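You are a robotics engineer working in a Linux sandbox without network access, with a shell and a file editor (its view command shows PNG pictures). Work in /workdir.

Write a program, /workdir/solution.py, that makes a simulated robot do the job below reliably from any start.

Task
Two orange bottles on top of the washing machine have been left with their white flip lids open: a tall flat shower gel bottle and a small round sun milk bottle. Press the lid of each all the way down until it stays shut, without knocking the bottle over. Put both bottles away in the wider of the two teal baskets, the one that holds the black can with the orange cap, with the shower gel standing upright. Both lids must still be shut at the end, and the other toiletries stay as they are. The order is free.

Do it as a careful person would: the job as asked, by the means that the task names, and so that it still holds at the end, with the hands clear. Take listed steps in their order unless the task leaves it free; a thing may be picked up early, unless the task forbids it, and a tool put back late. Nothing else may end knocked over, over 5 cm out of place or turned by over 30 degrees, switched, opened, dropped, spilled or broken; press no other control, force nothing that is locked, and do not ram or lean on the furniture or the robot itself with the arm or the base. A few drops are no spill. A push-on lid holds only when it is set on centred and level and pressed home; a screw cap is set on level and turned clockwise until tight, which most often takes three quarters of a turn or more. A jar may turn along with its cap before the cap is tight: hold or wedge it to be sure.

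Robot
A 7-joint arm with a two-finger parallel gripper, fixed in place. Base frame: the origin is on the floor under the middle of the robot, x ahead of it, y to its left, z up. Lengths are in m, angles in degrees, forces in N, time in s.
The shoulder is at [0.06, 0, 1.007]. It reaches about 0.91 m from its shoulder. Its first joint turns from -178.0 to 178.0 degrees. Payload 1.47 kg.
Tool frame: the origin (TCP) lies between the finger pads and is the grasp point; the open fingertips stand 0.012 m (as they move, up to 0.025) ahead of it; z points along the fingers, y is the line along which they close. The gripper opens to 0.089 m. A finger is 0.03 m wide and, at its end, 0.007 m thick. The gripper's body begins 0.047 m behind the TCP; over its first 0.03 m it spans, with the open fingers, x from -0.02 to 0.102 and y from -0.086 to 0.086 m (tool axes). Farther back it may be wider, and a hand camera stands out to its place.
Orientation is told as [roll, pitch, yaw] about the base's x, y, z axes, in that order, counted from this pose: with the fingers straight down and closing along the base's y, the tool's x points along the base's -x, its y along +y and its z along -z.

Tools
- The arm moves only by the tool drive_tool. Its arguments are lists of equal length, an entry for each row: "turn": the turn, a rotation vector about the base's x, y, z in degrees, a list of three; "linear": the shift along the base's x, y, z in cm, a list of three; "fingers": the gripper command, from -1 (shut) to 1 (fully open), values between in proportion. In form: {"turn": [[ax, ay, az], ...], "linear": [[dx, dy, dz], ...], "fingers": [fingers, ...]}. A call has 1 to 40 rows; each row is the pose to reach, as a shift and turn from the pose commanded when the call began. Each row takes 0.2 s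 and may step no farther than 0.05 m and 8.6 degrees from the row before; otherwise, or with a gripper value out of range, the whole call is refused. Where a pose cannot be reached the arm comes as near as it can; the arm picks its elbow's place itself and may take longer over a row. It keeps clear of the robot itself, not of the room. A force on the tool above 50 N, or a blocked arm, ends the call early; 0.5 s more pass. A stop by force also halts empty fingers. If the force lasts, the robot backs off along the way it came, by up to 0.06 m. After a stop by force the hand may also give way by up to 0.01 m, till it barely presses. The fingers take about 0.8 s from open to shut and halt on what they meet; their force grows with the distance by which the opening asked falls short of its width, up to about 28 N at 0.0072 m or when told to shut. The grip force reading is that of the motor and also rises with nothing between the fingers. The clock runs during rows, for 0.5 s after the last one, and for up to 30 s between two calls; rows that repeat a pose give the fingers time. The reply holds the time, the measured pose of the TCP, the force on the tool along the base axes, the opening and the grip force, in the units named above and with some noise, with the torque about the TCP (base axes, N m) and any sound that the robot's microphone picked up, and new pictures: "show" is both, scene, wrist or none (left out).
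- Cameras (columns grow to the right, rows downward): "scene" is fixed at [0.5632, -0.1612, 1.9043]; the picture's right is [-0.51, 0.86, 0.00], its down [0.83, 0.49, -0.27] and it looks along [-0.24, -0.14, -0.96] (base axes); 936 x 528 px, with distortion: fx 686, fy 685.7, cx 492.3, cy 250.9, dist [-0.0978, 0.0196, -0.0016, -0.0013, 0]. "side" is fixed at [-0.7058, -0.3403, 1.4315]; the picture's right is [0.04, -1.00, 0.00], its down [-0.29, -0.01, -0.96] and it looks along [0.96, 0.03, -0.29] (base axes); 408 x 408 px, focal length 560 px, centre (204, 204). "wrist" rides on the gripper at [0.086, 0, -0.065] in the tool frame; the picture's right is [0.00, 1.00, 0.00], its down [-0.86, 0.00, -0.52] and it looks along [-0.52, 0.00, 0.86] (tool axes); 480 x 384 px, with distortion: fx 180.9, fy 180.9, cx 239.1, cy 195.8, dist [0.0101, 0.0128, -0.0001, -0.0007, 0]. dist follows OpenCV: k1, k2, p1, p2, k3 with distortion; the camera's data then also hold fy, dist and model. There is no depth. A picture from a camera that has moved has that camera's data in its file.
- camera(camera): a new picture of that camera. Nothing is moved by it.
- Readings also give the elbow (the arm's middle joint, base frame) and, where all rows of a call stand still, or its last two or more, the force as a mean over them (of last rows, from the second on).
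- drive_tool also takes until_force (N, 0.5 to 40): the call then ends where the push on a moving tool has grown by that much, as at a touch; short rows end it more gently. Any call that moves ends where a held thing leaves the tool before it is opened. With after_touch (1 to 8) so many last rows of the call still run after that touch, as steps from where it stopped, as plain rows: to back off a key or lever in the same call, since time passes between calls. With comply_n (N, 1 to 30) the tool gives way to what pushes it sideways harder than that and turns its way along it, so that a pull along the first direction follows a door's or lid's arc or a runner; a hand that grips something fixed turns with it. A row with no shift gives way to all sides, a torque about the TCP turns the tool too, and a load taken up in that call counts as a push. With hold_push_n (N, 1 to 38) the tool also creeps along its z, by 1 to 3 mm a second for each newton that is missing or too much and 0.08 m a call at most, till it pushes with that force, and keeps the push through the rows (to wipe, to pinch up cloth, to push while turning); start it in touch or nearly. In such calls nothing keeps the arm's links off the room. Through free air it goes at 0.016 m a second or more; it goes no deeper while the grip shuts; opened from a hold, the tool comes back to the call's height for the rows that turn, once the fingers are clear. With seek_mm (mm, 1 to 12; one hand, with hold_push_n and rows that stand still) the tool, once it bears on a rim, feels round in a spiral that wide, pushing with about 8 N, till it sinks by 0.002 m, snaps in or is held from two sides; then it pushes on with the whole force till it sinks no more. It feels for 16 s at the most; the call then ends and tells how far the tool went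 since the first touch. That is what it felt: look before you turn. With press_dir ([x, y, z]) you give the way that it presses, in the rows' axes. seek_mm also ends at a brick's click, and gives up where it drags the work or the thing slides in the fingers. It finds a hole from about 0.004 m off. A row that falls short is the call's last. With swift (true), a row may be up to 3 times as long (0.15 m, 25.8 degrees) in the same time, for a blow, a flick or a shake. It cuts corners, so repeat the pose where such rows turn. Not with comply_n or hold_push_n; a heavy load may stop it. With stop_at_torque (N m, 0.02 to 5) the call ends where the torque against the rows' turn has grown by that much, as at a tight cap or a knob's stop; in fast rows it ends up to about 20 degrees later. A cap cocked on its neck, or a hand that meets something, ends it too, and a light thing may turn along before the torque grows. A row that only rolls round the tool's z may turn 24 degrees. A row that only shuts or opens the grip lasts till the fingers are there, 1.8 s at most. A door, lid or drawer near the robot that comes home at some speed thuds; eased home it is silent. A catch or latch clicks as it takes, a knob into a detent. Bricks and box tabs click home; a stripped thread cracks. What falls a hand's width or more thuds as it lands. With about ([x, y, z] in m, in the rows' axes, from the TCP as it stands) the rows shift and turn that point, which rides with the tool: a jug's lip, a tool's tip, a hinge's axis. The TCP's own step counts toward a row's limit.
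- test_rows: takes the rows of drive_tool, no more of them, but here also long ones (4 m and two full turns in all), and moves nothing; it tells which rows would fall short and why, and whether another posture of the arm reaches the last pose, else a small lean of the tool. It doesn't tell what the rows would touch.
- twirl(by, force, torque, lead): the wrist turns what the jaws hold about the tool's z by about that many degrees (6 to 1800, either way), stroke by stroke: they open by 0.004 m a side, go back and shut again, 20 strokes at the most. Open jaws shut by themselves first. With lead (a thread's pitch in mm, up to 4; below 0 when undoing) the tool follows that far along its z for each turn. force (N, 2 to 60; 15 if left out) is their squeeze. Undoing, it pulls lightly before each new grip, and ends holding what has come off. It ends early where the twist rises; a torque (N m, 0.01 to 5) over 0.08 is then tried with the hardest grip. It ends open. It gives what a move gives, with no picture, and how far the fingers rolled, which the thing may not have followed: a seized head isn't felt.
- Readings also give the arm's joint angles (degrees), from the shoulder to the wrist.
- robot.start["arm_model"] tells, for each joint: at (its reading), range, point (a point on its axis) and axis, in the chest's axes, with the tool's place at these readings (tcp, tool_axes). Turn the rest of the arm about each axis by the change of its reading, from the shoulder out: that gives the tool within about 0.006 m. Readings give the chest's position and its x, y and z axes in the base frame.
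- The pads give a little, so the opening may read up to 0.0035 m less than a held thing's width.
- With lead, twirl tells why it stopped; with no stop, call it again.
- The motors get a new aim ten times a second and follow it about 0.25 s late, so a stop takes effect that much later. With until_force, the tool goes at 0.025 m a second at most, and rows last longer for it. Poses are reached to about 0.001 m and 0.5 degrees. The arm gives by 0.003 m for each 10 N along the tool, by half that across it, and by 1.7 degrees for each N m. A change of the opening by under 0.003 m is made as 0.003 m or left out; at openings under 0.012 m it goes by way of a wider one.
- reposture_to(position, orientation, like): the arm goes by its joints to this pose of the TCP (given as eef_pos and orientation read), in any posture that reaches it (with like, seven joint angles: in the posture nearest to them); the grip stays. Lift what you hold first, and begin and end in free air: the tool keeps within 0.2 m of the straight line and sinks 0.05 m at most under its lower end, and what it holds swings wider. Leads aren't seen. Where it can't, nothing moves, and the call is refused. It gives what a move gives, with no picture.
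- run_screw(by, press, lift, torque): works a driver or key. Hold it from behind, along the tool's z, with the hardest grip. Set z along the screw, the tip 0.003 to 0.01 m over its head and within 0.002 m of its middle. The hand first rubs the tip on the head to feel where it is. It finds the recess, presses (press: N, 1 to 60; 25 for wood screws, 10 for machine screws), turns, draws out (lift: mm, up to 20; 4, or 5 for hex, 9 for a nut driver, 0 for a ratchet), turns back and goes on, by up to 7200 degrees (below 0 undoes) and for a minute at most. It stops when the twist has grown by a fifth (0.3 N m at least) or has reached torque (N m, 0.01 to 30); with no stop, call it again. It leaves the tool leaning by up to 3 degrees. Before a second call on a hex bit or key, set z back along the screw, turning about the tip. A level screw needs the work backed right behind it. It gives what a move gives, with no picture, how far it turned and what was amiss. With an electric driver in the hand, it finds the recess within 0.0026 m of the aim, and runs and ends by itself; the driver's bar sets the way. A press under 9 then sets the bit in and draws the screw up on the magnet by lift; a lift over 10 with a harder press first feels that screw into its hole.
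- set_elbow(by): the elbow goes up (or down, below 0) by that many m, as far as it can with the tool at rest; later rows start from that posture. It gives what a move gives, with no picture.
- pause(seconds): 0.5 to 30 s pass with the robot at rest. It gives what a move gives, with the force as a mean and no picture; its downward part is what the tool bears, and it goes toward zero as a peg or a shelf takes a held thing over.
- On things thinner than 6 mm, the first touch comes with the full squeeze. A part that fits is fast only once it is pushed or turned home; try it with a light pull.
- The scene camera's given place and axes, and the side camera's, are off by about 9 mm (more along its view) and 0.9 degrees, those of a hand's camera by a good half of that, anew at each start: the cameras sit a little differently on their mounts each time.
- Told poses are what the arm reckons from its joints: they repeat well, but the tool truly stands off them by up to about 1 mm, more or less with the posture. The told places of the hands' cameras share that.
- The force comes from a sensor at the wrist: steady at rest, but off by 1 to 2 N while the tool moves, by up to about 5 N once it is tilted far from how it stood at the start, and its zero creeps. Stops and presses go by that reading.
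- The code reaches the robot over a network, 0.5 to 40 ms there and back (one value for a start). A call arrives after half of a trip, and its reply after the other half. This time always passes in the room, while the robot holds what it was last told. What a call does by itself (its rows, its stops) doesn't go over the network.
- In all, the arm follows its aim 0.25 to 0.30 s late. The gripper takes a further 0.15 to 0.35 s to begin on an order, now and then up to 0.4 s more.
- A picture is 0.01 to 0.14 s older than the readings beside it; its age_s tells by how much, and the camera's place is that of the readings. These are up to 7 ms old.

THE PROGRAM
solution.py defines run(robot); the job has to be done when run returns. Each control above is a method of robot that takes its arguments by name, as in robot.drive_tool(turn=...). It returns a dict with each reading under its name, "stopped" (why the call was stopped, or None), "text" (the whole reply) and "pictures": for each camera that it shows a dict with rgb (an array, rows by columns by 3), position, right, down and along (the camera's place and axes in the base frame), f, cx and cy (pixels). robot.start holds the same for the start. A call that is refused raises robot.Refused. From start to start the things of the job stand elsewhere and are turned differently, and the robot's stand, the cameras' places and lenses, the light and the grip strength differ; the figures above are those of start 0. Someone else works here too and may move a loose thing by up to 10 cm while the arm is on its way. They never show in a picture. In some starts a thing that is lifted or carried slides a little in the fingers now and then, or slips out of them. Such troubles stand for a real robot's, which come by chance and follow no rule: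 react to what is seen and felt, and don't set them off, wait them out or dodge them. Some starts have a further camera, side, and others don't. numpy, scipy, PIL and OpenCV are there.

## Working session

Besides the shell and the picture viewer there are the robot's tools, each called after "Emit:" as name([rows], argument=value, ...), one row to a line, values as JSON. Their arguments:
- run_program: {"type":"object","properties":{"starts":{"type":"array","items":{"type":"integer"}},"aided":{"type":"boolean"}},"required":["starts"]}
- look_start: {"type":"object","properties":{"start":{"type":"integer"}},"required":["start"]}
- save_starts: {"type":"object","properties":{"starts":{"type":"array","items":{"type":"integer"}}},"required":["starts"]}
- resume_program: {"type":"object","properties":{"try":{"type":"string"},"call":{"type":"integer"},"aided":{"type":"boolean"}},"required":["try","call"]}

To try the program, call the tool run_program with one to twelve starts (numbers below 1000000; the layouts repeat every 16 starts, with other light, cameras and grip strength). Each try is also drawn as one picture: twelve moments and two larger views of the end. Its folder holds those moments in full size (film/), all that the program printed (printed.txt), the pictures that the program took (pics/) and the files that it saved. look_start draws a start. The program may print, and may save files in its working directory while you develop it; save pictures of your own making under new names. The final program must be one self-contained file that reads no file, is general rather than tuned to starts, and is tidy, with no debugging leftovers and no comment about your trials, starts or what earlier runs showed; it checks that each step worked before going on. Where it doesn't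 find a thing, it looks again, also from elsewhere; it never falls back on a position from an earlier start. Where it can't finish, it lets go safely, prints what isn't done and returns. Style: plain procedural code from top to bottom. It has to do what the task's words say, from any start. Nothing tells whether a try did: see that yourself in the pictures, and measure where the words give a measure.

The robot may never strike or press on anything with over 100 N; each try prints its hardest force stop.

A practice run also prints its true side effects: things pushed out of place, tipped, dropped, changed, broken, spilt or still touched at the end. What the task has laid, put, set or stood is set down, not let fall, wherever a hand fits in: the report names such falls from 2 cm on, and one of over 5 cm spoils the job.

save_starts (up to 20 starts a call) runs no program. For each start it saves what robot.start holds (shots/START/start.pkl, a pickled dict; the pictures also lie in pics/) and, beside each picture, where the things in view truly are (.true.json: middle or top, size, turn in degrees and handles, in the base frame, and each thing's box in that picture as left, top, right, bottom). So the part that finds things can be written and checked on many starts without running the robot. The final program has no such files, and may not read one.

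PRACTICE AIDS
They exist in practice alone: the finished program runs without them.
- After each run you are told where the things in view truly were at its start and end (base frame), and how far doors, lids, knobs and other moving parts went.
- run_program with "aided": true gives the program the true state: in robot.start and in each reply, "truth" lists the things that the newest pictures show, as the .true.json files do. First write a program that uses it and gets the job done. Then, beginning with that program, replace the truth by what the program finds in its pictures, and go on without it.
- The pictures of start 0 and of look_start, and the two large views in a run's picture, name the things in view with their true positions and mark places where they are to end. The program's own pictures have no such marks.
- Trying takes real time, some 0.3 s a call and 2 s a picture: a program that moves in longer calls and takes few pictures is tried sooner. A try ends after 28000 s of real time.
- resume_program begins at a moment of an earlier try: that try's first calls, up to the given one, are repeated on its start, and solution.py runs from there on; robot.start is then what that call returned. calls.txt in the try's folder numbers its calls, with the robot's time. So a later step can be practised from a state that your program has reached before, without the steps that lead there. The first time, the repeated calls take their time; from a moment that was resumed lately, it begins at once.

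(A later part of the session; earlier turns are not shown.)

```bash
    """Look into the wide basket from six places for its rim and for what stands in it."""
    for _ in range(3):
        centre, along = scene["wide"]["xy"], turn(scene["wide"]["yaw"] * UP)[:2, :2]
        yaw = bearing(centre) + 180
        eyes = centre + np.array([(-0.07, -0.08), (0, -0.08), (0.08, -0.08),
                                  (0.08, 0.08), (0, 0.08), (-0.07, 0.08)]) @ along.T
        views = look_from(arm, [upright(eye + 0.086 * heading(yaw)[:2], 1.14, yaw) for eye in eyes])
        near = cells_near(centre, 0.15)
        wide = find_basket(views, WIDE, near)
        wide = scene["wide"] = find_basket(views, WIDE, near, wide["yaw"] + np.arange(-3, 4))
        if wide["score"] > 0.5 and np.linalg.norm(wide["xy"] - centre) < 0.05:
            wide["contents"] = contents_of(views, wide)
            return views
    scene["wide"] = None
    raise RuntimeError("the wide basket is not where it seemed to be")


def find_baskets(arm, scene, sweep):
    """Find both baskets by the scene camera, or by a sweep of the wrist camera, and then closely."""
    if sweep:
        views = look_from(arm, [upright(xy, 1.25, bearing(xy) + 180) for xy in sweep_places()])
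    else:
        views = look_from_afar(arm)
    wide = find_basket(views, WIDE)
    if wide["score"] < 0.42:
        raise RuntimeError("the wide basket does not show")
    narrow = find_basket(views, NARROW, from_rim(wide) > 0.07)
    scene["wide"], scene["narrow"] = wide, narrow if narrow["score"] > 0.25 else None
    survey_basket(arm, scene)
    narrow["xy"] += scene["wide"]["xy"] - wide["xy"]


def free_top(scene, kind):
    """The cells within reach where this bottle may be, beside the baskets and the other bottles."""
    allowed = cells_near(SHOULDER[:2], 0.88)
    for basket in filter(None, (scene["narrow"], scene["wide"])):
        allowed &= from_rim(basket) > 0
    for other in scene["bottles"].values():
        if kind is MILK and other["kind"] is GEL:
            allowed &= ~cells_near(other["xy"], 0.035)
    return allowed


def free_floor(scene, kind):
    """The cells of the wide basket where this bottle was put, or may have fallen."""
    allowed = scene["wide"]["contents"] == 0
    for other in scene["bottles"].values():
        allowed = np.where(cells_near(other["xy"], 0.025), other["kind"] is kind, allowed)
    return allowed & (from_rim(scene["wide"]) < -0.01)


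def note_neighbours(scene, views, kind):
    """Note where the lotion and the other orange bottle stand, if they show in a new place."""
    for other in (LOTION, MILK) if kind is GEL else (LOTION,):
        seen = best_bottle(views, other, free_top(scene, other))
        known = scene["bottles"].get(other["name"])
        if seen is None or seen["likeness"] < 0.55:
            continue
        if other is LOTION:
            seen["yaw"] = best_lid(views, seen, range(0, 360, 6), 0)[1]
        else:
            seen = with_lid(views, dict(seen, lid=LID_OPEN))
        if known is None or np.linalg.norm(seen["xy"] - known["xy"]) > 0.012:
            scene["bottles"][other["name"]] = seen
            scene["stands"].append(seen["xy"])


def places_to_look(arm, scene, kind):
    """Where the bottle last was, where the scene camera sees it, then everywhere within reach."""
    if kind["name"] in scene["bottles"]:
        yield scene["bottles"][kind["name"]]["xy"]
    views = look_from_afar(arm)
    rough = [best_bottle(views, kind, free_top(scene, kind), TOP, fallen) for fallen in (0, 1)]
    for bottle in sorted(filter(None, rough), key=lambda b: 0.001 * b["tip"] - b["likeness"]):
        yield bottle["xy"]
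    yield from sweep_places()


def recognise(views, scene, kind):
    """The bottle as the views show it best: standing or fallen, and once carried also in the basket."""
    areas = [(free_top(scene, kind), TOP)]
    if kind["name"] in scene["carried"]:
        areas.append((free_floor(scene, kind), FLOOR))
    found = []
    for fallen in (False, True):
        found += filter(None, [best_bottle(views, kind, *area, fallen) for area in areas])
        if any(bottle["likeness"] > 0.78 for bottle in found):
            break
    return max(found, key=lambda b: b["likeness"] - 0.04 * (b["tip"] > 0), default=None)


def hover(scene, bottle, yaw, opening):
    """A pose as close above the bottle as its neighbours allow."""
    pose = within_reach(upright(bottle["xy"], bottle["z"] + bottle["kind"]["hinge"] + 0.075, yaw))
    lift = lift_needed(height_map(scene, bottle["kind"]), hand_at(pose, opening))
    return within_reach(raised(pose, max(0, lift - 0.01)))


def study_lid(arm, scene, views, bottle):
    """The standing bottle with its lid, from more and closer views unless that has been latched."""
    known = scene["bottles"].get(bottle["kind"]["name"], dict(bottle, lid=LID_OPEN))
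    yaw = known["yaw"]
    if bottle["kind"] is GEL:
        yaw += (bottle["yaw"] - yaw + 90) % 180 - 90
    bottle = dict(bottle, yaw=yaw, lid=known["lid"], latched=known["latched"])
    if not bottle["latched"]:
        views = views + look_from(arm, [hover(scene, bottle, bearing(bottle["xy"]) + roll, OPEN)
                                        for roll in (40, 110, 180, 250, 320)])
    return refine(views, with_lid(views, refine(views, bottle)))


def find_bottle(arm, scene, kind):
    """Look around the bottle for its place, its turn and the state of its lid; None if it is gone."""
    for xy in places_to_look(arm, scene, kind):
        for _ in range(3):
            views = look_around(arm, xy)
            bottle = recognise(views, scene, kind)
            if bottle is None or bottle["likeness"] < 0.45:
                break
            centred, xy = np.linalg.norm(bottle["xy"] - xy) < 0.045, bottle["xy"]
            if centred and np.sort(likeness(views, bottle))[1] > 0.66:
                known = scene["bottles"].setdefault(kind["name"], dict(bottle, lid=LID_OPEN))
                known["xy"] = xy
                note_neighbours(scene, views, kind)
                if bottle["tip"] > 0:
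                    return bottle
                if bottle["z"] == TOP:
                    scene["stands"].append(xy)
                bottle = scene["bottles"][kind["name"]] = study_lid(arm, scene, views, bottle)
                return bottle
    return None


def look_closely(arm, scene, bottle, yaw, opening):
    """From just above the bottle, make sure that it still stands where it was seen."""
    pose = hover(scene, bottle, yaw, opening)
    if np.linalg.norm(here(arm)[:2] - pose[:2]) < 0.06 and abs(here(arm)[5] - yaw) < 30:
        move(arm, at_height(here(arm), max(here(arm)[2], pose[2])), pose)
    else:
        travel(arm, pose, opening)
    seen = refine([look(arm)], bottle)
    if seen["likeness"] < 0.65 or np.linalg.norm(seen["xy"] - bottle["xy"]) > 0.007:
        raise RuntimeError("it no longer stands where it was seen")
    return dict(bottle, xy=(bottle["xy"] + seen["xy"]) / 2)


def hand_poses(scene, bottle, yaws, height, opening):
    """The poses over the bottle, at this height above its foot, that leave the hand most room."""
    room, away = room_from(height_map(scene, bottle["kind"])), bearing(bottle["xy"])
    poses = [within_reach(upright(bottle["xy"], bottle["z"] + height, away + (yaw - away) % 360))
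             for yaw in yaws]
    free = [clearance(room, hand_at(pose, opening)) if roll_is_free(pose) else 0 for pose in poses]
    enough = max(0.002, min(max(free) - 0.002, 0.02))
    return [pose for pose, gap in zip(poses, free) if gap >= enough]


# ---------------------------------------------------------------- shutting a lid

def swing_poses(bottle, lean, flip):
    """Poses that pinch the open lid by its sides and carry it about its hinge to half shut."""
    hinge, forward = hinge_of(bottle)
    axis = np.cross(UP, forward)
    axes = turn(axis * lean) @ turn((bottle["yaw"] + 90 + flip) * UP) @ FINGERS_DOWN
    along = axes[:, 2]
    middle = turn(-axis * LID_OPEN) @ (LID_RADIUS * forward + LID_THICKNESS / 2 * UP)
    tips = middle + 0.006 * along + 0.005 * np.cross(axis, along)
    tcp = tips - tip_ahead(bottle["kind"]["pinch"]) * along
    swings = [turn(axis * angle) for angle in np.linspace(0, LID_OPEN - LID_HALF, 15)]
    return [pose_of(hinge + swing @ tcp, swing @ axes) for swing in swings]


def plan_swing(scene, bottle):
    """The lean and the side of the hand that leave the swing most room."""
    room, rated = room_from(height_map(scene, bottle["kind"])), []
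    for lean, flip in grid(range(-70, 35, 5), [0, 180]):
        poses = swing_poses(bottle, lean, flip)[::7]
        poses += [backed_off(poses[0], 0.035), backed_off(poses[-1], 0.035)]
        if all(in_reach(pose) and roll_is_free(pose) for pose in poses):
            free = min(clearance(room, hand_at(pose, bottle["kind"]["pinch"] + 0.02))
                       for pose in poses)
            if free > 0.003:
                rated.append((min(free, 0.025) - 0.0003 * abs(lean + 25), lean, flip))
    if not rated:
        raise RuntimeError("there is no room to swing its lid")
    return max(rated)[1:]


def swing_lid(arm, scene, bottle):
    """Bring the lid to half shut while bearing down a little, which keeps the bottle on its foot."""
    width = bottle["kind"]["pinch"]
    poses = swing_poses(bottle, *plan_swing(scene, bottle))
    look_closely(arm, scene, bottle, poses[0][5], width + 0.02)
    before = backed_off(poses[0], 0.035)
    move(arm, at_height(before, max(before[2], here(arm)[2])), before)
    if move(arm, poses[0], until_force=3) or abs(grip(arm, width - 0.006) - width) > 0.003:
        raise RuntimeError("its lid did not come between the fingers")
    poses = [raised(pose, -sink) for pose, sink in zip(poses, np.linspace(0.002, 0.0034, 15))]
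    follow(arm, poses[:1] * 2 + poses, tolerance=0.008)
    grip(arm, width + 0.02)
    move(arm, backed_off(poses[-1], 0.04))


def over_lid(bottle, yaw, ahead, above):
    """The pose that has the shut fingertips so far ahead of the hinge and so far above it."""
    hinge, forward = hinge_of(bottle)
    return upright((hinge + ahead * forward)[:2], hinge[2] + above + tip_ahead(0), yaw)


def feel_lid(arm, bottle, yaw, ahead):
    """Touch the lid lightly, for its height above the hinge."""
    move(arm, over_lid(bottle, yaw, ahead, 0.02), about=tip_ahead(0))
    if not move(arm, over_lid(bottle, yaw, ahead, 0.006), about=tip_ahead(0), until_force=2):
        raise RuntimeError("its lid was not under the fingertips")
    return hand_at(here(arm), 0)[:, 2].min() - hinge_of(bottle)[0][2]


def press_home(arm):
    """Press down by small steps until the catch clicks or the force is high, then ease off."""
    depth, clicked = 0, False
    while not clicked and depth < 0.045:
        now = drive(arm, np.outer([0.0015, 0.003, 0.003], -UP))
        depth, clicked = depth + 0.003, "click" in now["text"]
        if now["stopped"] or now["ft_force"][2] > 44:
            break
    drive(arm, np.outer([0.3, 0.6, 1, 1], (depth + 0.008) * UP))
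    return clicked


def press_lid(arm, bottle, yaw):
    """Stroke the lid down with the shut fingertips, and press it until it is felt to stay shut."""
    grip(arm, 0)
    if bottle["lid"] > 0:
        stroke = [over_lid(bottle, yaw, *point) for point in (
            (0.002, 0.034), (0.002, 0.03), (0.003, 0.025), (0.008, 0.021), (0.013, 0.016))]
        move(arm, stroke[0], about=tip_ahead(0))
        move(arm, *stroke[1:], step=0.004, about=tip_ahead(0))
    for ahead in (0.016, 0.026, 0.032):
        before = feel_lid(arm, bottle, yaw, ahead)
        shut = bottle["latched"] and before < LATCHED_BELOW
        if not shut:
            clicked = press_home(arm)
            after = feel_lid(arm, bottle, yaw, ahead)
            shut = after < LATCHED_BELOW or (clicked and after < before - 0.0015)
        move(arm, over_lid(bottle, yaw, ahead, 0.03), about=tip_ahead(0))
        if shut:
            return
    raise RuntimeError("its lid does not stay shut")


def shut_lid(arm, scene, bottle):
    """Shut the lid of a standing bottle from wherever it is, or feel that it is still shut."""
    kind, bottles = bottle["kind"], scene["bottles"]
    if bottle["lid"] == LID_OPEN:
        swing_lid(arm, scene, bottle)
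        bottle = bottles[kind["name"]] = dict(bottle, lid=LID_HALF)
    yaws = bottle["yaw"] + np.arange(90, 450, 15 if bottle["latched"] else 180)
    poses = hand_poses(scene, bottle, yaws, kind["hinge"] + 0.035, 0)
    if not poses:
        raise RuntimeError("there is no room for the hand above it")
    yaw = min((pose[5] for pose in poses), key=lambda yaw: abs(yaw - here(arm)[5]))
    bottle = look_closely(arm, scene, bottle, yaw, kind["release"])
    bottles[kind["name"]] = dict(bottle, lid=LID_HALF, latched=False)
    press_lid(arm, bottle, yaw)
    bottles[kind["name"]] = dict(bottle, lid=0, latched=True)
    return bottles[kind["name"]]


# ---------------------------------------------------------------- planning where a bottle goes

def load_points(kind, yaw, hold):
    """Points under a bottle in the upright hand, and on that hand as it lets go, about the foot."""
    foot = rings([(0, *size_at(kind, 0))], kind["squareness"]) @ turn(yaw * UP).T
    hand = hand_at(upright([0, 0], hold, yaw), kind["release"])
    return np.r_[foot, foot / 2, [np.zeros(3)]], hand


def spots_for(room, basket, kind, hold):
    """Rows of (room, x, y, yaw) for standing the bottle on the basket's floor, the best first."""
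    places = PLANE[from_rim(basket) < -0.036]
    places, spots = np.c_[places, np.full(len(places), FLOOR)], []
    for yaw in bearing(basket["xy"]) + np.arange(45, 316, 10):
        foot, hand = load_points(kind, yaw, hold)
        free = clearance(room, places[:, None] + foot)
        fits = places[free > 0]
        free = np.minimum(free[free > 0], clearance(room, fits[:, None] + hand))
        spots.append(np.c_[free, fits[:, :2], np.full(len(fits), yaw)][free > 0.001])
    spots = np.concatenate(spots)
    return spots[np.argsort(-spots[:, 0])]


def gap_to(kind, spot, points):
    """The level room between a bottle on a spot of the basket's floor and sets of points."""
    x, y, z = np.moveaxis((points - [spot[1], spot[2], FLOOR]) @ turn(spot[3] * UP), -1, 0)
    width, depth = size_at(kind, z - 0.006)
    gap = np.hypot((np.abs(x) - width + depth).clip(0), y) - depth
    return np.where(z < kind["hinge"] + 0.02, gap, 1).min(-1)


def plan_spot(scene, kind, hold):
    """The pose for setting down with the most room, for the gel also leaving room for the milk."""
    room = room_from(height_map(scene, kind))
    spots = spots_for(room, scene["wide"], kind, hold)
    if not len(spots):
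        raise RuntimeError("no free place for it shows in the basket")
    later = spots_for(room, scene["wide"], MILK, MILK["holds"][0]) if kind is GEL else []
    if len(later):
        later, spots = later[::len(later) // 150 + 1], spots[::len(spots) // 600 + 1]
        needed = np.array([np.concatenate(load_points(MILK, yaw, MILK["holds"][0])) + [x, y, FLOOR]
                           for _, x, y, yaw in later])
        left = [np.minimum(gap_to(kind, spot, needed) - CELL, later[:, 0]).max() for spot in spots]
        spots = spots[np.argsort(-np.minimum(spots[:, 0], left) - 0.1 * (spots[:, 0] + left))]
    return upright(spots[0, 1:3], FLOOR + hold, spots[0, 3])


def plan_grasps(scene, bottle):
    """The surest hold that there is room for, and the poses that give it."""
    kind = bottle["kind"]
    yaws = bottle["yaw"] + np.arange(0, 360, 180 if kind is GEL else 15)
    for hold in kind["holds"]:
        grasps = hand_poses(scene, bottle, yaws, hold, kind["release"] + 0.004)
        if grasps:
            return hold, grasps
    raise RuntimeError("there is no room for the hand around it")


def plan_carry(scene, kind, start, end):
    """Poses from start to end that stay low, over the top, and beside things rather than over them."""
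    heights, hold = height_map(scene, kind), end[2] - FLOOR
    proven = cells_among(np.r_[scene["stands"], PLANE[heights > 0]])
    shares = np.linspace(0, 1, 25)
    yaws = start[5] + shares * (end[5] - start[5])
    loads = np.array([np.concatenate(load_points(kind, yaw, hold)) for yaw in yaws])
    bends = (start[:2] + end[:2]) / 2 + grid(*[np.arange(-0.16, 0.17, 0.02)] * 2)
    first, second = [np.linalg.norm(bends - p[:2], axis=1)[:, None] + 1e-6 for p in (start, end)]
    gone = shares * (first + second)
    paths = (start[:2] + ramp(gone, 0, first)[..., None] * (bends - start[:2])[:, None]
             + ramp(gone, first, first + second)[..., None] * (end[:2] - bends)[:, None])
    feet = np.dstack([paths, np.full(gone.shape, TOP)])
    lifts = ndimage.maximum_filter1d(lift_needed(heights, feet[:, :, None] + loads), 3)
    lifts = np.minimum(np.maximum.accumulate(lifts, 1),
                       np.maximum.accumulate(lifts[:, ::-1], 1)[:, ::-1])
    beyond = ramp(ndimage.distance_transform_edt(1 - proven) * CELL, 0.01, 0.06)
    risk = 0.15 + 2 * lifts + (0.3 * (heights > 0) + 0.8 * beyond)[cells(feet)]
    best = (risk.mean(1) * gone[:, -1] + lifts.max(1)).argmin()
    return [upright(xy, TOP + lift + hold, yaw)
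            for xy, lift, yaw in zip(paths[best], lifts[best], yaws)]


# ---------------------------------------------------------------- carrying a bottle

def take(arm, grasp, width, way, about):
    """Move in, grip, and note the way so that the bottle can be brought back along it."""
    move(arm, grasp, step=0.02)
    if abs(grip(arm, 0) - width) > 0.008:
        raise RuntimeError("it was not between the fingers")
    arm["load"] = dict(grasp=grasp, way=way, about=about, sag=0.0, aside=0.0)


def note_slide(arm, kind):
    """See how far the upright bottle has slid down and aside between the fingers."""
    load, view = arm["load"], look(arm)
    to_hand = FINGERS_DOWN @ axes_of(view["pose"]).T
    view.update(position=to_hand @ (view["position"] - view["pose"][:3]), axes=to_hand @ view["axes"])

    def fit(slide):
        return likeness([view], standing(kind, [slide[0], 0], -load["about"] - slide[1], 0))[0]

    slide = max(grid(np.arange(-0.03, 0.031, 0.005), np.arange(-0.005, 0.061, 0.005)), key=fit)
    slide = max(slide + grid(*[np.arange(-0.004, 0.0041, 0.001)] * 2), key=fit)
    if fit(slide) < 0.5:
        raise RuntimeError("it does not show between the fingers")
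    load["aside"], load["sag"] = slide * (np.abs(slide) > 0.005)


def set_down(arm, pose):
    """Lower the load to the pose until it bears. Returns how much sooner than expected it did."""
    about = arm["load"]["about"]
    pose = raised(pose, arm["load"]["sag"])
    pose[:3] -= arm["load"]["aside"] * heading(pose[5])
    move(arm, at_height(pose, max(here(arm)[2], pose[2] + 0.025)), raised(pose, 0.025),
         step=0.025, about=about, tolerance=0.05)
    for _ in range(15):
        if arm["now"]["ft_force"][2] > 6:
            drive(arm, [0.003 * UP])
    for _ in range(4):
        before = here(arm)[2]
        touched = move(arm, raised(pose, -0.012), about=about, until_force=2.5)
        if not touched or here(arm)[2] < pose[2] + 0.003 or here(arm)[2] > before - 0.003:
            break
    return here(arm)[2] - pose[2]


def release(arm, opening):
    grip(arm, opening)
    arm["load"] = None
    move(arm, backed_off(here(arm), 0.07), step=0.025, tolerance=0.02)


def put_away(arm, scene, bottle):
    """Carry the standing bottle into the wide basket and stand it there."""
    kind = bottle["kind"]
    survey_basket(arm, scene)
    hold, grasps = plan_grasps(scene, bottle)
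    goal = plan_spot(scene, kind, hold)
    grasp = min(grasps, key=lambda pose: abs(pose[5] - goal[5]) + 1000 * abs(axes_of(pose)[2, 0]))
    way = plan_carry(scene, kind, grasp, goal)
    grasp[:2] += look_closely(arm, scene, bottle, grasp[5], kind["release"] + 0.004)["xy"] - bottle["xy"]
    take(arm, grasp, 2 * size_at(kind, hold - 0.022)[1], way, hold)
    scene["carried"].add(kind["name"])
    climb = 1 + np.argmax([pose[2] - hold > RIM for pose in way])
    move(arm, raised(grasp, 0.008), raised(grasp, 0.018), *way[:climb], step=0.025, about=hold)
    note_slide(arm, kind)
    if arm["load"]["sag"] > 0.022:
        raise RuntimeError("it slid too far in the fingers")
    move(arm, *[raised(pose, arm["load"]["sag"]) for pose in way[climb:]], step=0.03, about=hold)
    note_slide(arm, kind)
    if set_down(arm, goal) > 0.015:
        note_slide(arm, kind)
        if set_down(arm, goal) > 0.015:
            raise RuntimeError("it met something above the basket's floor")
    yaw = bottle["yaw"] + goal[5] - grasp[5]
    scene["bottles"][kind["name"]] = dict(bottle, xy=goal[:2], z=FLOOR, yaw=yaw)
    release(arm, kind["release"])
    return scene["bottles"][kind["name"]]


def plan_standing_up(scene, bottle):
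    """A slanted grasp on the fallen bottle, the pose that stands it on a known place, and its width."""
    kind, (foot, axes) = bottle["kind"], bottle_frame(bottle)
    room, rated = room_from(height_map(scene, kind)), []

    def room_for(pose, opening, floor):
        points = np.r_[hand_at(pose, opening), hand_at(backed_off(pose, 0.04), opening)]
        fits = in_reach(pose) and roll_is_free(pose) and points[:, 2].min() > floor + 0.002
        return min(clearance(room, points), 0.012) if fits else -1

    stands = [np.r_[xy, TOP] for xy in scene["stands"] + [bottle["xy"]] * (bottle["z"] == TOP)]
    stands = [stand for stand in stands if clearance(room, stand[None]) > 0.055]
    for handle, slant, flip, depth in grid(kind["handles"], range(0, 91, 15), [90, 270], [0.004, 0.01]):
        width = 2 * size_at(kind, handle)[0]
        hand = turn([slant, 0, 0]) @ turn(flip * UP) @ FINGERS_DOWN
        tcp = handle * UP + (depth - tip_ahead(width)) * hand[:, 2]
        grasp = pose_of(foot + axes @ tcp, axes @ hand)
        free = min(room_for(grasp, min(opening, OPEN), bottle["z"]) for opening in (width, width + 0.022))
        if free < 0.002 or not in_reach(backed_off(grasp, 0.04)):
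            continue
        for stand in stands:
            for spin in [turn(yaw * UP) for yaw in range(0, 360, 30)]:
                stood = pose_of(stand + spin @ tcp, spin @ hand)
                least = min(free, room_for(stood, min(width + 0.022, OPEN), TOP))
                outward = axes_of(stood)[:, 2] @ heading(bearing(stood))
                effort = (0.1 * abs(handle - kind["handles"][0]) - 0.3 * depth - 0.004 * outward
                          + 1e-4 * abs(slant - 45) + 0.02 * np.linalg.norm(stood[:2] - grasp[:2]))
                if least > 0.002:
                    rated.append((least - effort, grasp, stood, stand[:2], width))
    if not rated:
        raise RuntimeError("it has fallen over where the hand cannot take it")
    return max(rated, key=lambda option: option[0])[1:]


def stand_up(arm, scene, bottle):
    """Take a fallen bottle by its sides, turn it upright and set it on the washing machine."""
    kind = bottle["kind"]
    grasp, stood, xy, width = plan_standing_up(scene, bottle)
    held = np.r_[(np.concatenate(bottle_parts(bottle)) - grasp[:3]) @ axes_of(grasp), hand_points(width)]
    way = np.linspace(grasp, stood, 15)
    points = np.array([held @ axes_of(pose).T + pose[:3] for pose in way])
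    way[:, 2] += lift_needed(height_map(scene, kind), points).max()
    travel(arm, backed_off(grasp, 0.04), min(width + 0.022, OPEN))
    take(arm, grasp, width, list(way), 0.0)
    move(arm, *way, step=0.025)
    if set_down(arm, stood) > 0.02:
        raise RuntimeError("it did not come upright")
    scene["bottles"][kind["name"]].update(xy=xy, z=TOP)
    release(arm, min(width + 0.022, OPEN))


def let_go(arm, scene, kind):
    """After trouble, bring back what is still held, and get the hand free."""
    load = arm["load"]
    if load and arm["now"]["gripper_width"] < 0.012:
        scene["bottles"][kind["name"]]["xy"] = here(arm)[:2]
    elif load:
        reached = np.argmin([np.linalg.norm(pose[:2] - here(arm)[:2]) for pose in load["way"]])
        back = [raised(pose, load["sag"]) for pose in load["way"][reached::-1]]
        try:
            move(arm, back[0], about=load["about"], tolerance=0.05)
            move(arm, *back, step=0.03, about=load["about"], tolerance=0.02)
            set_down(arm, load["grasp"])
        except RuntimeError as trouble:
            print(f"On the way back with the {kind['name']}: {trouble}.")
            if arm["now"]["gripper_width"] > 0.012:
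                drive(arm, np.outer(np.arange(1, 13) * 0.02, -UP), until_force=3)
    arm["load"] = None
    grip(arm, min(arm["now"]["gripper_width"] + 0.014, OPEN))
    drive(arm, np.outer([0.015, 0.03, 0.045], -axes_of(here(arm))[:, 2]))


# ---------------------------------------------------------------- the job

def tidy_bottle(arm, scene, kind):
    """Shut one bottle and put it away, starting afresh after trouble. False if it is not done."""
    for attempt in range(8):
        try:
            if scene["wide"] is None or scene["wide"]["contents"] is None:
                find_baskets(arm, scene, sweep=attempt % 2)
            bottle = find_bottle(arm, scene, kind)
            if bottle is None:
                print(f"The {kind['name']} is nowhere to be seen within reach.")
                return False
            if bottle["tip"] > 0 and kind is MILK and bottle["z"] == FLOOR:
                scene["bottles"][kind["name"]] = bottle
                print("The sun milk lies in the basket, where its lid cannot be felt again.")
                return True
            if bottle["tip"] > 0:
                stand_up(arm, scene, bottle)
                continue
            if bottle["z"] == TOP:
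                bottle = put_away(arm, scene, shut_lid(arm, scene, bottle))
            shut_lid(arm, scene, bottle)
            return True
        except (RuntimeError, arm["robot"].Refused) as trouble:
            print(f"Trouble with the {kind['name']}: {trouble}.")
            let_go(arm, scene, kind)
    return False


def run(robot):
    arm = dict(robot=robot, now=robot.start, opening=OPEN, mount=None, load=None)
    scene = dict(wide=None, narrow=None, bottles={}, stands=[], carried=set())
    done = {kind["name"]: tidy_bottle(arm, scene, kind) for kind in (GEL, MILK)}
    try:
        if done[GEL["name"]]:
            gel = scene["bottles"][GEL["name"]]
            if refine(look_around(arm, gel["xy"]), gel)["likeness"] < 0.7:
                done[GEL["name"]] = tidy_bottle(arm, scene, GEL)
        travel(arm, at_height(here(arm), TALLEST + 0.12), OPEN)
    except (RuntimeError, robot.Refused) as trouble:
        print(f"Trouble during the last look: {trouble}.")
    for name in done:
        if not done[name]:
            print(f"Not done: the {name} is not shut and put away.")
EOF
python - <<'EOF'
s=open('/workdir/dev/harness.py').read()
s=s.replace("lying {v['lying']}","tip {v['tip']:.0f} z {v['z']}")
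s=s.replace("'find_bottle survey_basket shut_lid swing_lid press_lid put_away let_go set_down stand_up look_closely check_basket carry'","'find_bottle shut_lid put_away let_go stand_up'")
s=s.replace("'best_bottle find_basket mount_shift plan_swing plan_spot plan_grasps grip with_lid'","'recognise mount_shift plan_swing plan_spot grip with_lid feel_lid press_home set_down plan_standing_up tidy_bottle'")
s=s.replace("class _Robot:","""_note_slide = note_slide
def note_slide(arm, kind):
    _note_slide(arm, kind); t = _S['truth'].get(_NAMES[kind['name']]); q = here(arm)
    e = '' if not t else ((np.array(t['centre']) - q[:3]) @ axes_of(q) * [-1, 1, 1] - [0, 0, arm['load']['about'] - t['size'][2] / 2]).round(3)
    _say('slide', round(arm['load']['aside'], 3), round(arm['load']['sag'], 3), 'true', e, 'w', arm['now']['gripper_width'])
_refine = refine
def refine(views, bottle):
    r = _refine(views, bottle)
    if _tb.extract_stack()[-2].name in ('look_closely', 'run'): _say('  close', _short(r), 'off', ((r['xy'] - bottle['xy']) * 1000).round(1))
    return r
_survey = survey_basket
def survey_basket(arm, scene):
    r = _survey(arm, scene); _say('survey', _short(scene['wide'])); return r
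class _Robot:""")
s=s.replace("        if 'joint angles' in r: _S['j']","        if 'joint angles' in r and abs(r['joint angles'][2]) > 60: _say('  drift', r['eef_pos'], r['joint angles'])\n        if 'joint angles' in r: _S['j']")
s=s.replace("np.linalg.norm(r['ft_force']) > 6):","np.linalg.norm(r['ft_force']) > 6) and not any(f.name == 'feel_lid' or f.name == 'press_home' and not snd for f in _tb.extract_stack()):")
open('/workdir/dev/harness.py','w').write(s)
EOF
cat > c28.py <<'EOF'
from d2 import *; import main as m
for p in sorted(glob.glob('../runs/009*')+glob.glob('../runs/010*')):
    L=run_views(p); c=[l['truth']['big teal basket'] for l in L if 'big teal basket' in l['truth']][0]
    for l in L:
        if l['by'][-2:]==['put_away','look']:
            q=l['q']; k=min((GEL,MILK),key=lambda k:np.linalg.norm(np.array(l['truth'].get(NAMES[k['name']],{'centre':[9,9,9]})['centre'])-q[:3])); t=l['truth'][NAMES[k['name']]]
            hold=k['holds'][0]; arm=dict(load=dict(about=hold)); m.look=lambda a:dict(l['v']); note_slide(arm,k)
            e=((np.array(t['centre'])-q[:3])@axes_of(q)*[-1,1,1]-[0,0,hold-t['size'][2]/2]).round(3)
            a=find_basket([l['v']],WIDE,cells_near(c['top'][:2],0.006),[4]); b=find_basket([l['v']],WIDE,cells_near(c['top'][:2],0.13),[4])
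            print(p[-7:],k['name'][:6],round(arm['load']['aside'],3),round(arm['load']['sag'],3),'true',e,f"rim {a['score']:.2f} {b['score']:.2f}",((b['xy']-c['top'][:2])*1000).round())
EOF
python -m pyflakes main.py 2>/dev/null; python c28.py
```

```text
_start2 shower 0.0 0.0 true [ 0.     0.001 -0.001] rim 0.51 0.51 [1. 3.]
_start2 sun mi 0.0 0.007 true [ 0.001 -0.    -0.   ] rim 0.44 0.44 [-1.  6.]
start11 shower 0.0 0.029 true [ 0.    -0.003  0.023] rim 0.61 0.61 [ 1. -0.]
start11 sun mi 0.0 0.008 true [-0.002  0.    -0.   ] rim 0.39 0.39 [-3.  5.]
start13 shower -0.0 -0.0 true [-0.001 -0.    -0.   ] rim 0.51 0.51 [-0.  5.]
start13 sun mi 0.007 0.011 true [ 0.     0.    -0.001] rim 0.38 0.38 [2. 2.]
start15 shower -0.027 0.041 true [-0.02  -0.004  0.051] rim 0.65 0.65 [ 2. -1.]
start16 shower -0.0 0.006 true [0.001 0.    0.007] rim 0.72 0.72 [ 3. -2.]
start16 sun mi -0.0 -0.0 true [ 0.     0.    -0.001] rim 0.43 0.43 [-1.  6.]
start17 shower -0.0 0.0 true [0.    0.002 0.001] rim 0.53 0.53 [5. 3.]
start17 sun mi 0.008 0.009 true [ 0.002 -0.001 -0.001] rim 0.41 0.41 [-2.  7.]
_start5 shower -0.0 0.0 true [ 0.    -0.     0.002] rim 0.55 0.55 [-3.  3.]
_start8 shower -0.0 0.0 true [-0.001  0.     0.   ] rim 0.53 0.53 [3. 4.]
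_start8 sun mi 0.0 0.013 true [0.001 0.001 0.007] rim 0.47 0.48 [-2.  5.]
_start9 shower 0.005 0.007 true [-0.    -0.    -0.001] rim 0.64 0.64 [1. 4.]
_start9 sun mi 0.0 0.0 true [ 0.001 -0.    -0.001] rim 0.46 0.46 [-0.  6.]
```

```bash
cd /workdir/dev; wc -l main.py harness.py; sed -n 1,380p main.py
```

```text
 1166 main.py
   84 harness.py
 1250 total
"""Shut the flip lids of the two orange bottles and stand both in the wide teal basket.

A pose of the tool is the array [x, y, z, lean about x, lean about y, yaw], in m and degrees.
"""
import cv2
import numpy as np
from scipy import ndimage
from scipy.spatial.transform import Rotation

# The robot
UP = np.array([0.0, 0.0, 1.0])
FINGERS_DOWN = np.diag([-1.0, 1.0, -1.0])
SHOULDER = np.array([0.06, 0.0, 1.007])
OPEN = 0.0888
# Points on an open finger's outline as the wrist camera sees it, with the way out of the finger.
FINGER_OUTLINE = np.array(
    [(0.015, y, 0.0114, 1, 0, 1) for y in (0.0465, 0.048, 0.0495)]
    + [(x, 0.045, 0.012, 0, -1, 0) for x in (0.008, 0.002, -0.004)]
    + [(-0.015, 0.045, z, -1, -1, 0) for z in (0.002, -0.006, -0.014)]
    + [(0.015, 0.0518, z, 0, 1, 0) for z in (0.008, 0.005)])

# Heights of the washing machine, the wide basket's floor and rim, and the tallest toiletries
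TOP, FLOOR, RIM, TALLEST = 0.85, 0.856, 0.972, 1.05
WIDE, NARROW = (0.266, 0.246), (0.28, 0.2)

# A bottle's x runs along its hinge, and its lid shuts toward -y. Body and lid are stacks of
# (height, half width, half depth); the body is free of print from its fourth level up.
# "holds" are heights of the TCP above its foot for carrying it, the surest first, and "handles"
# are heights at which it can be taken when it has fallen over.
# The lotion is only in the way, and its "lid" is the spout that overhangs it.
GEL = dict(name="shower gel", colour="orange", squareness=2.6,
           body=[(0, 0.035, 0.0175), (0.01, 0.036, 0.0185), (0.085, 0.036, 0.0185),
                 (0.11, 0.0335, 0.017), (0.134, 0.0288, 0.014), (0.147, 0.0223, 0.0125)],
           cap=(0.023, 0.0128), hinge=0.163, overhang=-0.001,
           lid=[(-0.001, 0.022, 0.0105), (0.0105, 0.022, 0.0105)],
           pinch=0.044, release=0.046, holds=(0.139, 0.151, 0.163), handles=(0.09, 0.12, 0.155))
MILK = dict(name="sun milk", colour="orange", squareness=2.0,
            body=[(0, 0.018, 0.018), (0.005, 0.019, 0.019), (0.04, 0.019, 0.019),
                  (0.049, 0.0175, 0.0175), (0.058, 0.015, 0.015), (0.067, 0.012, 0.012)],
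            cap=(0.0125, 0.0125), hinge=0.083, overhang=-0.0005,
            lid=[(0, 0.0115, 0.0115), (0.01, 0.0115, 0.0115)],
            pinch=0.024, release=0.037, holds=(0.09,), handles=(0.035, 0.077))
LOTION = dict(name="lotion", colour="pink", squareness=2.0,
              body=[(0, 0.026, 0.026), (0.005, 0.027, 0.027), (0.09, 0.027, 0.027),
                    (0.105, 0.027, 0.027), (0.125, 0.022, 0.022), (0.142, 0.014, 0.014)],
              cap=(0.014, 0.014), hinge=0.197, overhang=0.029,
              lid=[(-0.0095, 0.0035, 0.013), (-0.0075, 0.0035, 0.013)])
LID_THICKNESS, LID_RADIUS = 0.0115, 0.012
LID_OPEN, LID_HALF = 100, 50
# A lid that only rests on its catch stands higher than this above its hinge.
LATCHED_BELOW = 0.0132

# The map: cells of the plane around the robot, and levels above it
CELL = 0.004
PLANE = np.stack(np.meshgrid(np.arange(-0.1, 1.0, CELL), np.arange(-1.0, 1.0, CELL),
                             indexing="ij"), -1)
LEVELS = np.arange(FLOOR + 0.004, TALLEST + 0.01, 0.005)


# ---------------------------------------------------------------- geometry

def turn(vector):
    return Rotation.from_rotvec(vector, degrees=True).as_matrix()


def heading(angle):
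    return np.array([np.cos(np.radians(angle)), np.sin(np.radians(angle)), 0.0])


def bearing(place):
    return np.degrees(np.arctan2(place[1] - SHOULDER[1], place[0] - SHOULDER[0]))


def ramp(value, low, high):
    return np.clip((value - low) / (high - low), 0, 1)


def grid(*spans):
    return np.stack(np.meshgrid(*spans, indexing="ij"), -1).reshape(-1, len(spans))


def outside(xy, size, yaw, corner=0.04):
    """How far points lie outside a rounded rectangle about the origin; below 0 inside it."""
    d = np.abs(xy @ turn(yaw * UP)[:2, :2]) - np.array(size) / 2 + corner
    return np.linalg.norm(np.maximum(d, 0), axis=-1) + np.minimum(d.max(-1), 0) - corner


def cells(points):
    index = np.rint((points[..., :2] - PLANE[0, 0]) / CELL).astype(int)
    return index[..., 0].clip(0, PLANE.shape[0] - 1), index[..., 1].clip(0, PLANE.shape[1] - 1)


def cells_near(xy, distance):
    return np.linalg.norm(PLANE - xy, axis=-1) < distance


def cells_among(points):
    hull = cv2.convexHull(np.stack(cells(points)[::-1], -1).astype(np.int32))
    return cv2.fillConvexPoly(np.zeros(PLANE.shape[:2], np.uint8), hull, 1)


def rings(levels, squareness):
    angles = np.radians(np.arange(0, 360, 15))
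    ring = np.c_[np.cos(angles), np.sin(angles)]
    ring /= np.linalg.norm(ring, squareness, axis=1, keepdims=True)
    return np.concatenate([np.c_[ring * (w, d), np.full(len(ring), h)] for h, w, d in levels])


def standing(kind, xy, z, yaw):
    """A bottle: its middle, what it rests on, its turn, how far it tips and how its lid stands."""
    return dict(kind=kind, xy=np.array(xy, float), z=z, yaw=yaw, tip=0, lid=0, latched=False)


def size_at(kind, height):
    """The half width and half depth of a bottle at heights above its foot."""
    levels, widths, depths = np.array(kind["body"][1:] + [(kind["hinge"], *kind["cap"])]).T
    return np.interp(height, levels, widths), np.interp(height, levels, depths)


def bottle_frame(bottle):
    """The middle of a bottle's foot, and its axes."""
    axes = turn(bottle["yaw"] * UP) @ turn([-bottle["tip"], 0, 0])
    foot = bottle["xy"] - axes[:2, 2] * bottle["kind"]["hinge"] / 2
    return np.r_[foot, bottle["z"] - axes[2, 1] * bottle["kind"]["body"][1][2]], axes


def bottle_parts(bottle):
    """Points on a bottle's body, on the unprinted part of that, on its cap and on its lid."""
    kind = bottle["kind"]
    body, cap, hinge, squareness = kind["body"], kind["cap"], kind["hinge"], kind["squareness"]
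    lid = rings(kind["lid"], squareness) - [0, LID_RADIUS + kind["overhang"], 0]
    parts = [rings(body, squareness), rings(body[3:], squareness),
             rings([(body[-1][0], *cap), (hinge - 0.001, *cap)], squareness),
             lid @ turn([-bottle["lid"], 0, 0]).T + [0, LID_RADIUS, hinge]]
    foot, axes = bottle_frame(bottle)
    return [part @ axes.T + foot for part in parts]


def hinge_of(bottle):
    """A standing bottle's hinge, and the level direction in which its lid shuts."""
    forward = np.cross(heading(bottle["yaw"]), UP)
    return bottle_frame(bottle)[0] - LID_RADIUS * forward + bottle["kind"]["hinge"] * UP, forward


def axes_of(pose):
    return turn([pose[3], pose[4], 0]) @ turn(pose[5] * UP) @ FINGERS_DOWN


def pose_of(place, axes):
    """The pose with these tool axes, its yaw counted so that the last joint need not wrap."""
    pivot = np.cross(-UP, axes[:, 2])
    sine = np.linalg.norm(pivot)
    lean = pivot / max(sine, 1e-9) * np.degrees(np.arctan2(sine, -axes[2, 2]))
    level = turn(-lean) @ axes @ FINGERS_DOWN
    yaw = np.degrees(np.arctan2(level[1, 0], level[0, 0]))
    return np.r_[place, lean[:2], bearing(place) + (yaw - bearing(place)) % 360]


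def upright(xy, z, yaw):
    return np.r_[xy, z, 0, 0, yaw]


def at_height(pose, z):
    return np.r_[pose[:2], z, pose[3:]]


def raised(pose, rise):
    return at_height(pose, pose[2] + rise)


def backed_off(pose, distance):
    return np.r_[pose[:3] - distance * axes_of(pose)[:, 2], pose[3:]]


def in_reach(pose):
    """Whether the arm's wrist can get behind this pose with the elbow still a little bent."""
    along = axes_of(pose)[:, 2]
    wrist = pose[:3] - 0.2468 * along - SHOULDER
    ahead = wrist @ along
    return np.hypot(ahead, np.linalg.norm(wrist - ahead * along) - 0.076) < 0.635


def roll_is_free(pose):
    return 25 < pose[5] - bearing(pose) < 335


def within_reach(pose, about=0.0):
    """The pose, leaning outward as far as reach asks, about a point so far along the tool."""
    axes = axes_of(pose)
    centre = pose[:3] + about * axes[:, 2]
    leaned = pose
    for angle in np.arange(0.5, 45, 0.5):
        if in_reach(leaned):
            break
        tilted = turn(np.cross(heading(bearing(pose)), UP) * angle) @ axes
        leaned = pose_of(centre - about * tilted[:, 2], tilted)
        leaned[5] = pose[5] + (leaned[5] - pose[5] + 180) % 360 - 180
    return leaned


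def tip_ahead(opening):
    """How far the fingertips stand ahead of the TCP; they swing forward as they shut."""
    return np.sqrt(0.055 ** 2 - (opening / 2 - 0.0089) ** 2) - 0.03


def hand_points(opening):
    """Points on the fingers, knuckles, gripper body, camera and wrist, in the tool's axes."""
    tip, half = tip_ahead(opening), opening / 2
    knuckle_y = np.interp(opening, [0, 0.044, OPEN], [0.052, 0.072, 0.087])
    knuckle_z = np.interp(opening, [0, 0.044, OPEN], [-0.04, -0.052, -0.072])
    side = [grid(np.linspace(-0.015, 0.015, 4), [half, half + 0.007], [tip]),
            grid(np.linspace(-0.015, 0.015, 4), [half + 0.013], [tip - 0.01, tip - 0.044])]
    side += [grid([-0.012, 0, 0.012], [y], [z]) for y, z in
             np.linspace([half + 0.02, tip - 0.044], [knuckle_y, knuckle_z], 5)]
    side = np.concatenate(side)
    return np.concatenate([
        side, side * [1, -1, 1],
        grid(np.linspace(-0.028, 0.028, 5), np.linspace(-0.052, 0.052, 9), [-0.047]),
        grid([-0.037, 0.037], np.linspace(-0.052, 0.052, 7), np.linspace(-0.07, -0.15, 4)),
        grid([-0.056], [-0.02, 0, 0.02], [-0.077, -0.115]),
        grid(np.linspace(0.05, 0.11, 5), [-0.016, 0, 0.016], [-0.06, -0.1]),
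        grid([-0.05, 0, 0.05], [-0.05, 0, 0.05], np.linspace(-0.17, -0.3, 5))])


def hand_at(pose, opening):
    return hand_points(opening) @ axes_of(pose).T + pose[:3]


# ---------------------------------------------------------------- pictures

def make_view(picture, pose=None):
    """A picture with its camera and maps of the colours that matter; pose for a wrist picture."""
    rgb = cv2.GaussianBlur(picture["rgb"].astype(np.float32), (0, 0), 0.6)
    pixels = rgb.reshape(-1, 3)[::7] + 1
    greys = pixels[np.ptp(pixels, axis=1) < 0.25 * pixels.max(1)]
    if len(greys):
        rgb /= greys.mean(0) / greys.mean()
    view = dict(picture, pose=pose, position=np.array(picture["position"], float),
                axes=np.array([picture["right"], picture["down"], picture["along"]], float).T,
                brightness=rgb.mean(2))
    r, g, b = cv2.split(rgb)
    warmth, hue = (r - b) / (r + b + 15), (g - b) / np.maximum(r - b, 1)
    view["orange"] = ramp(warmth, 0.18, 0.42) * ramp(hue, 0.1, 0.22) * ramp(hue, 0.66, 0.56)
    view["pink"] = (ramp((r - g) / (r + g + 15), 0.06, 0.14) * ramp(warmth, 0.02, 0.06)
                    * ramp((b - g) / np.maximum(r - g, 1), 0.1, 0.25))
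    r, g, b = cv2.split(cv2.GaussianBlur(rgb, (0, 0), 1.0))
    view["teal"] = (ramp((b - r) / (b + r + 6), 0.1, 0.22)
                    * ramp((g - r) / np.maximum(b - r, 1), 0.42, 0.55))
    return view


def project(view, points):
    local = (points - view["position"]) @ view["axes"]
    depth = np.maximum(local[..., 2], 0.01)
    x, y = np.clip(local[..., 0] / depth, -1.8, 1.8), np.clip(local[..., 1] / depth, -1.8, 1.8)
    k1, k2, p1, p2, k3 = view.get("dist", np.zeros(5))
    r2 = x * x + y * y
    scale = 1 + r2 * (k1 + r2 * (k2 + r2 * k3))
    column = x * scale + 2 * p1 * x * y + p2 * (r2 + 2 * x * x)
    row = y * scale + 2 * p2 * x * y + p1 * (r2 + 2 * y * y)
    return np.stack([view["cx"] + view["f"] * column,
                     view["cy"] + view.get("fy", view["f"]) * row], -1)


def sample(image, pixels):
    flat = pixels.reshape(-1, 2)
    values = ndimage.map_coordinates(image, [flat[:, 1], flat[:, 0]], order=1, mode="nearest")
    return values.reshape(pixels.shape[:-1])


def in_sight(view, pixels):
    """Whether these pixels lie in the picture and clear of the hand."""
    rows, columns = view["brightness"].shape
    if view["pose"] is not None:
        rows = project(view, view["pose"][:3] + axes_of(view["pose"]) @ [0.015, 0, 0.012])[1]
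    return ((pixels > 0) & (pixels < [columns - 1, rows - 1])).all(-1)


def colour_at(view, colour, points):
    """The colour's strength where the points show, and whether they show."""
    pixels = project(view, points)
    seen = in_sight(view, pixels)
    return sample(view[colour], pixels) * seen, seen


def mount_shift(views):
    """How far the wrist camera sits off its told place, in tool axes, from the open fingers."""
    view = views[0]
    tcp, axes = view["pose"][:3], axes_of(view["pose"])
    image = np.log(np.mean([v["brightness"] for v in views], axis=0) + 5)
    outline = np.r_[FINGER_OUTLINE, FINGER_OUTLINE * [1, -1, 1, 1, -1, 1]]
    best = np.zeros(3)
    for step, count in ((0.0015, 16), (0.0003, 6)):
        shifts = best + grid(*[np.arange(-count, count + 1) * step] * 3)
        points, outward = outline[:, :3] - shifts[:, None], outline[:, 3:] * (0.0005 + step / 2)
        beside, on = [sample(image, project(view, tcp + (points + side * outward) @ axes.T))
                      for side in (1, -1)]
        best = shifts[np.minimum(beside - on, 0.8).mean(1).argmax()]
    return best


def from_above(views, colour, z):
    """Per cell of the map at this height: the colour summed over the views, and their number."""
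    points = np.dstack([PLANE, np.full(PLANE.shape[:2], z)])
    return np.sum([colour_at(view, colour, points) for view in views], axis=0, dtype=np.float32)


def colour_peaks(views, colour, z, allowed, least):
    """Places where the views agree on the colour at this height, the clearest first."""
    strength = cv2.GaussianBlur(from_above(views, colour, z)[0] / len(views), (0, 0), 3)
    peak = (strength == cv2.dilate(strength, np.ones((9, 9)))) & (strength > least) & allowed
    return PLANE[peak][np.argsort(-strength[peak])]


# ---------------------------------------------------------------- finding bottles

def window(view, points, margin):
    pixels, size = project(view, points), np.array(view["orange"].shape[::-1])
    low = np.clip(pixels.min(0) - margin, 0, size - 2).astype(int)
    return low, np.clip(pixels.max(0) + margin, low + 2, size).astype(int)


def silhouette(view, points, box):
    low, high = box
    fine = np.zeros(3 * (high - low)[::-1], np.uint8)
    corners = (((project(view, points) - low) * 3 + 1) * 16).round().astype(np.int32)
    cv2.fillConvexPoly(fine, cv2.convexHull(corners), 255, cv2.LINE_8, 4)
    return cv2.resize(fine, fine.shape[::-1] // np.int32(3), interpolation=cv2.INTER_AREA) / 255


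def colour_bounds(view, colour, parts, box):
    """The colour seen in a window, and the least and the most of it that this bottle would show."""
    body, plain, cap, lid = [silhouette(view, part, box) for part in parts]
    least, most = [cv2.GaussianBlur(shown * (1 - cap) * (1 - lid), (0, 0), 0.8)
                   for shown in (plain, body)]
    (left, top), (right, bottom) = box
    return view[colour][top:bottom, left:right], least, most


def likeness(views, bottle):
    """For each view, from 0 to 1, how well its colour agrees with the bottle."""
    parts, colour, scores = bottle_parts(bottle), bottle["kind"]["colour"], []
    for view in views:
        seen, least, most = colour_bounds(view, colour, parts, window(view, parts[0], 4))
        wanted = 0.35 * least + 0.65 * most
        scores.append(2 * (wanted * seen).sum() / ((wanted ** 2 + seen ** 2).sum() + 10))
    return np.array(scores)


def refine(views, bottle):
    """The bottle, shifted and turned until its outline lies on its colour in all views."""
    colour, tipped = bottle["kind"]["colour"], bottle["tip"] > 0
    boxes = [window(view, bottle_parts(bottle)[0], 8) for view in views]
    freedoms = np.eye(4)[:4 if tipped else 3 if bottle["kind"] is GEL else 2]

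    def moved(change):
        return dict(bottle, xy=bottle["xy"] + 0.001 * change[:2], yaw=bottle["yaw"] + 2 * change[2],
                    tip=np.clip(bottle["tip"] + 2 * change[3], 0, 90))

    def misfit(change):
        parts = bottle_parts(moved(change))
        bounds = [colour_bounds(view, colour, parts, box) for view, box in zip(views, boxes)]
        return np.concatenate([(seen - seen.clip(*limits)).ravel() for seen, *limits in bounds])

    change = np.zeros(4)
    for _ in range(8):
        slopes = np.array([misfit(change + d) - misfit(change - d) for d in freedoms / 2])
        step = np.linalg.solve(slopes @ slopes.T + np.eye(len(slopes)) / 2, slopes @ misfit(change))
        change -= step @ freedoms / max(1, np.abs(step).max() / 5)
        if np.abs(step).max() < 0.05:
            break
    found = moved(change)
    return dict(found, likeness=likeness(views, found).mean())


def edge_support(view, points):
    """How much of the outline of a convex part runs along edges of the picture, from -1 to 1."""
    hull = cv2.convexHull(project(view, points).astype(np.float32))[:, 0]
    hull = np.r_[hull, hull[:1]]
    length = np.r_[0, np.cumsum(np.linalg.norm(np.diff(hull, axis=0), axis=1))]
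```

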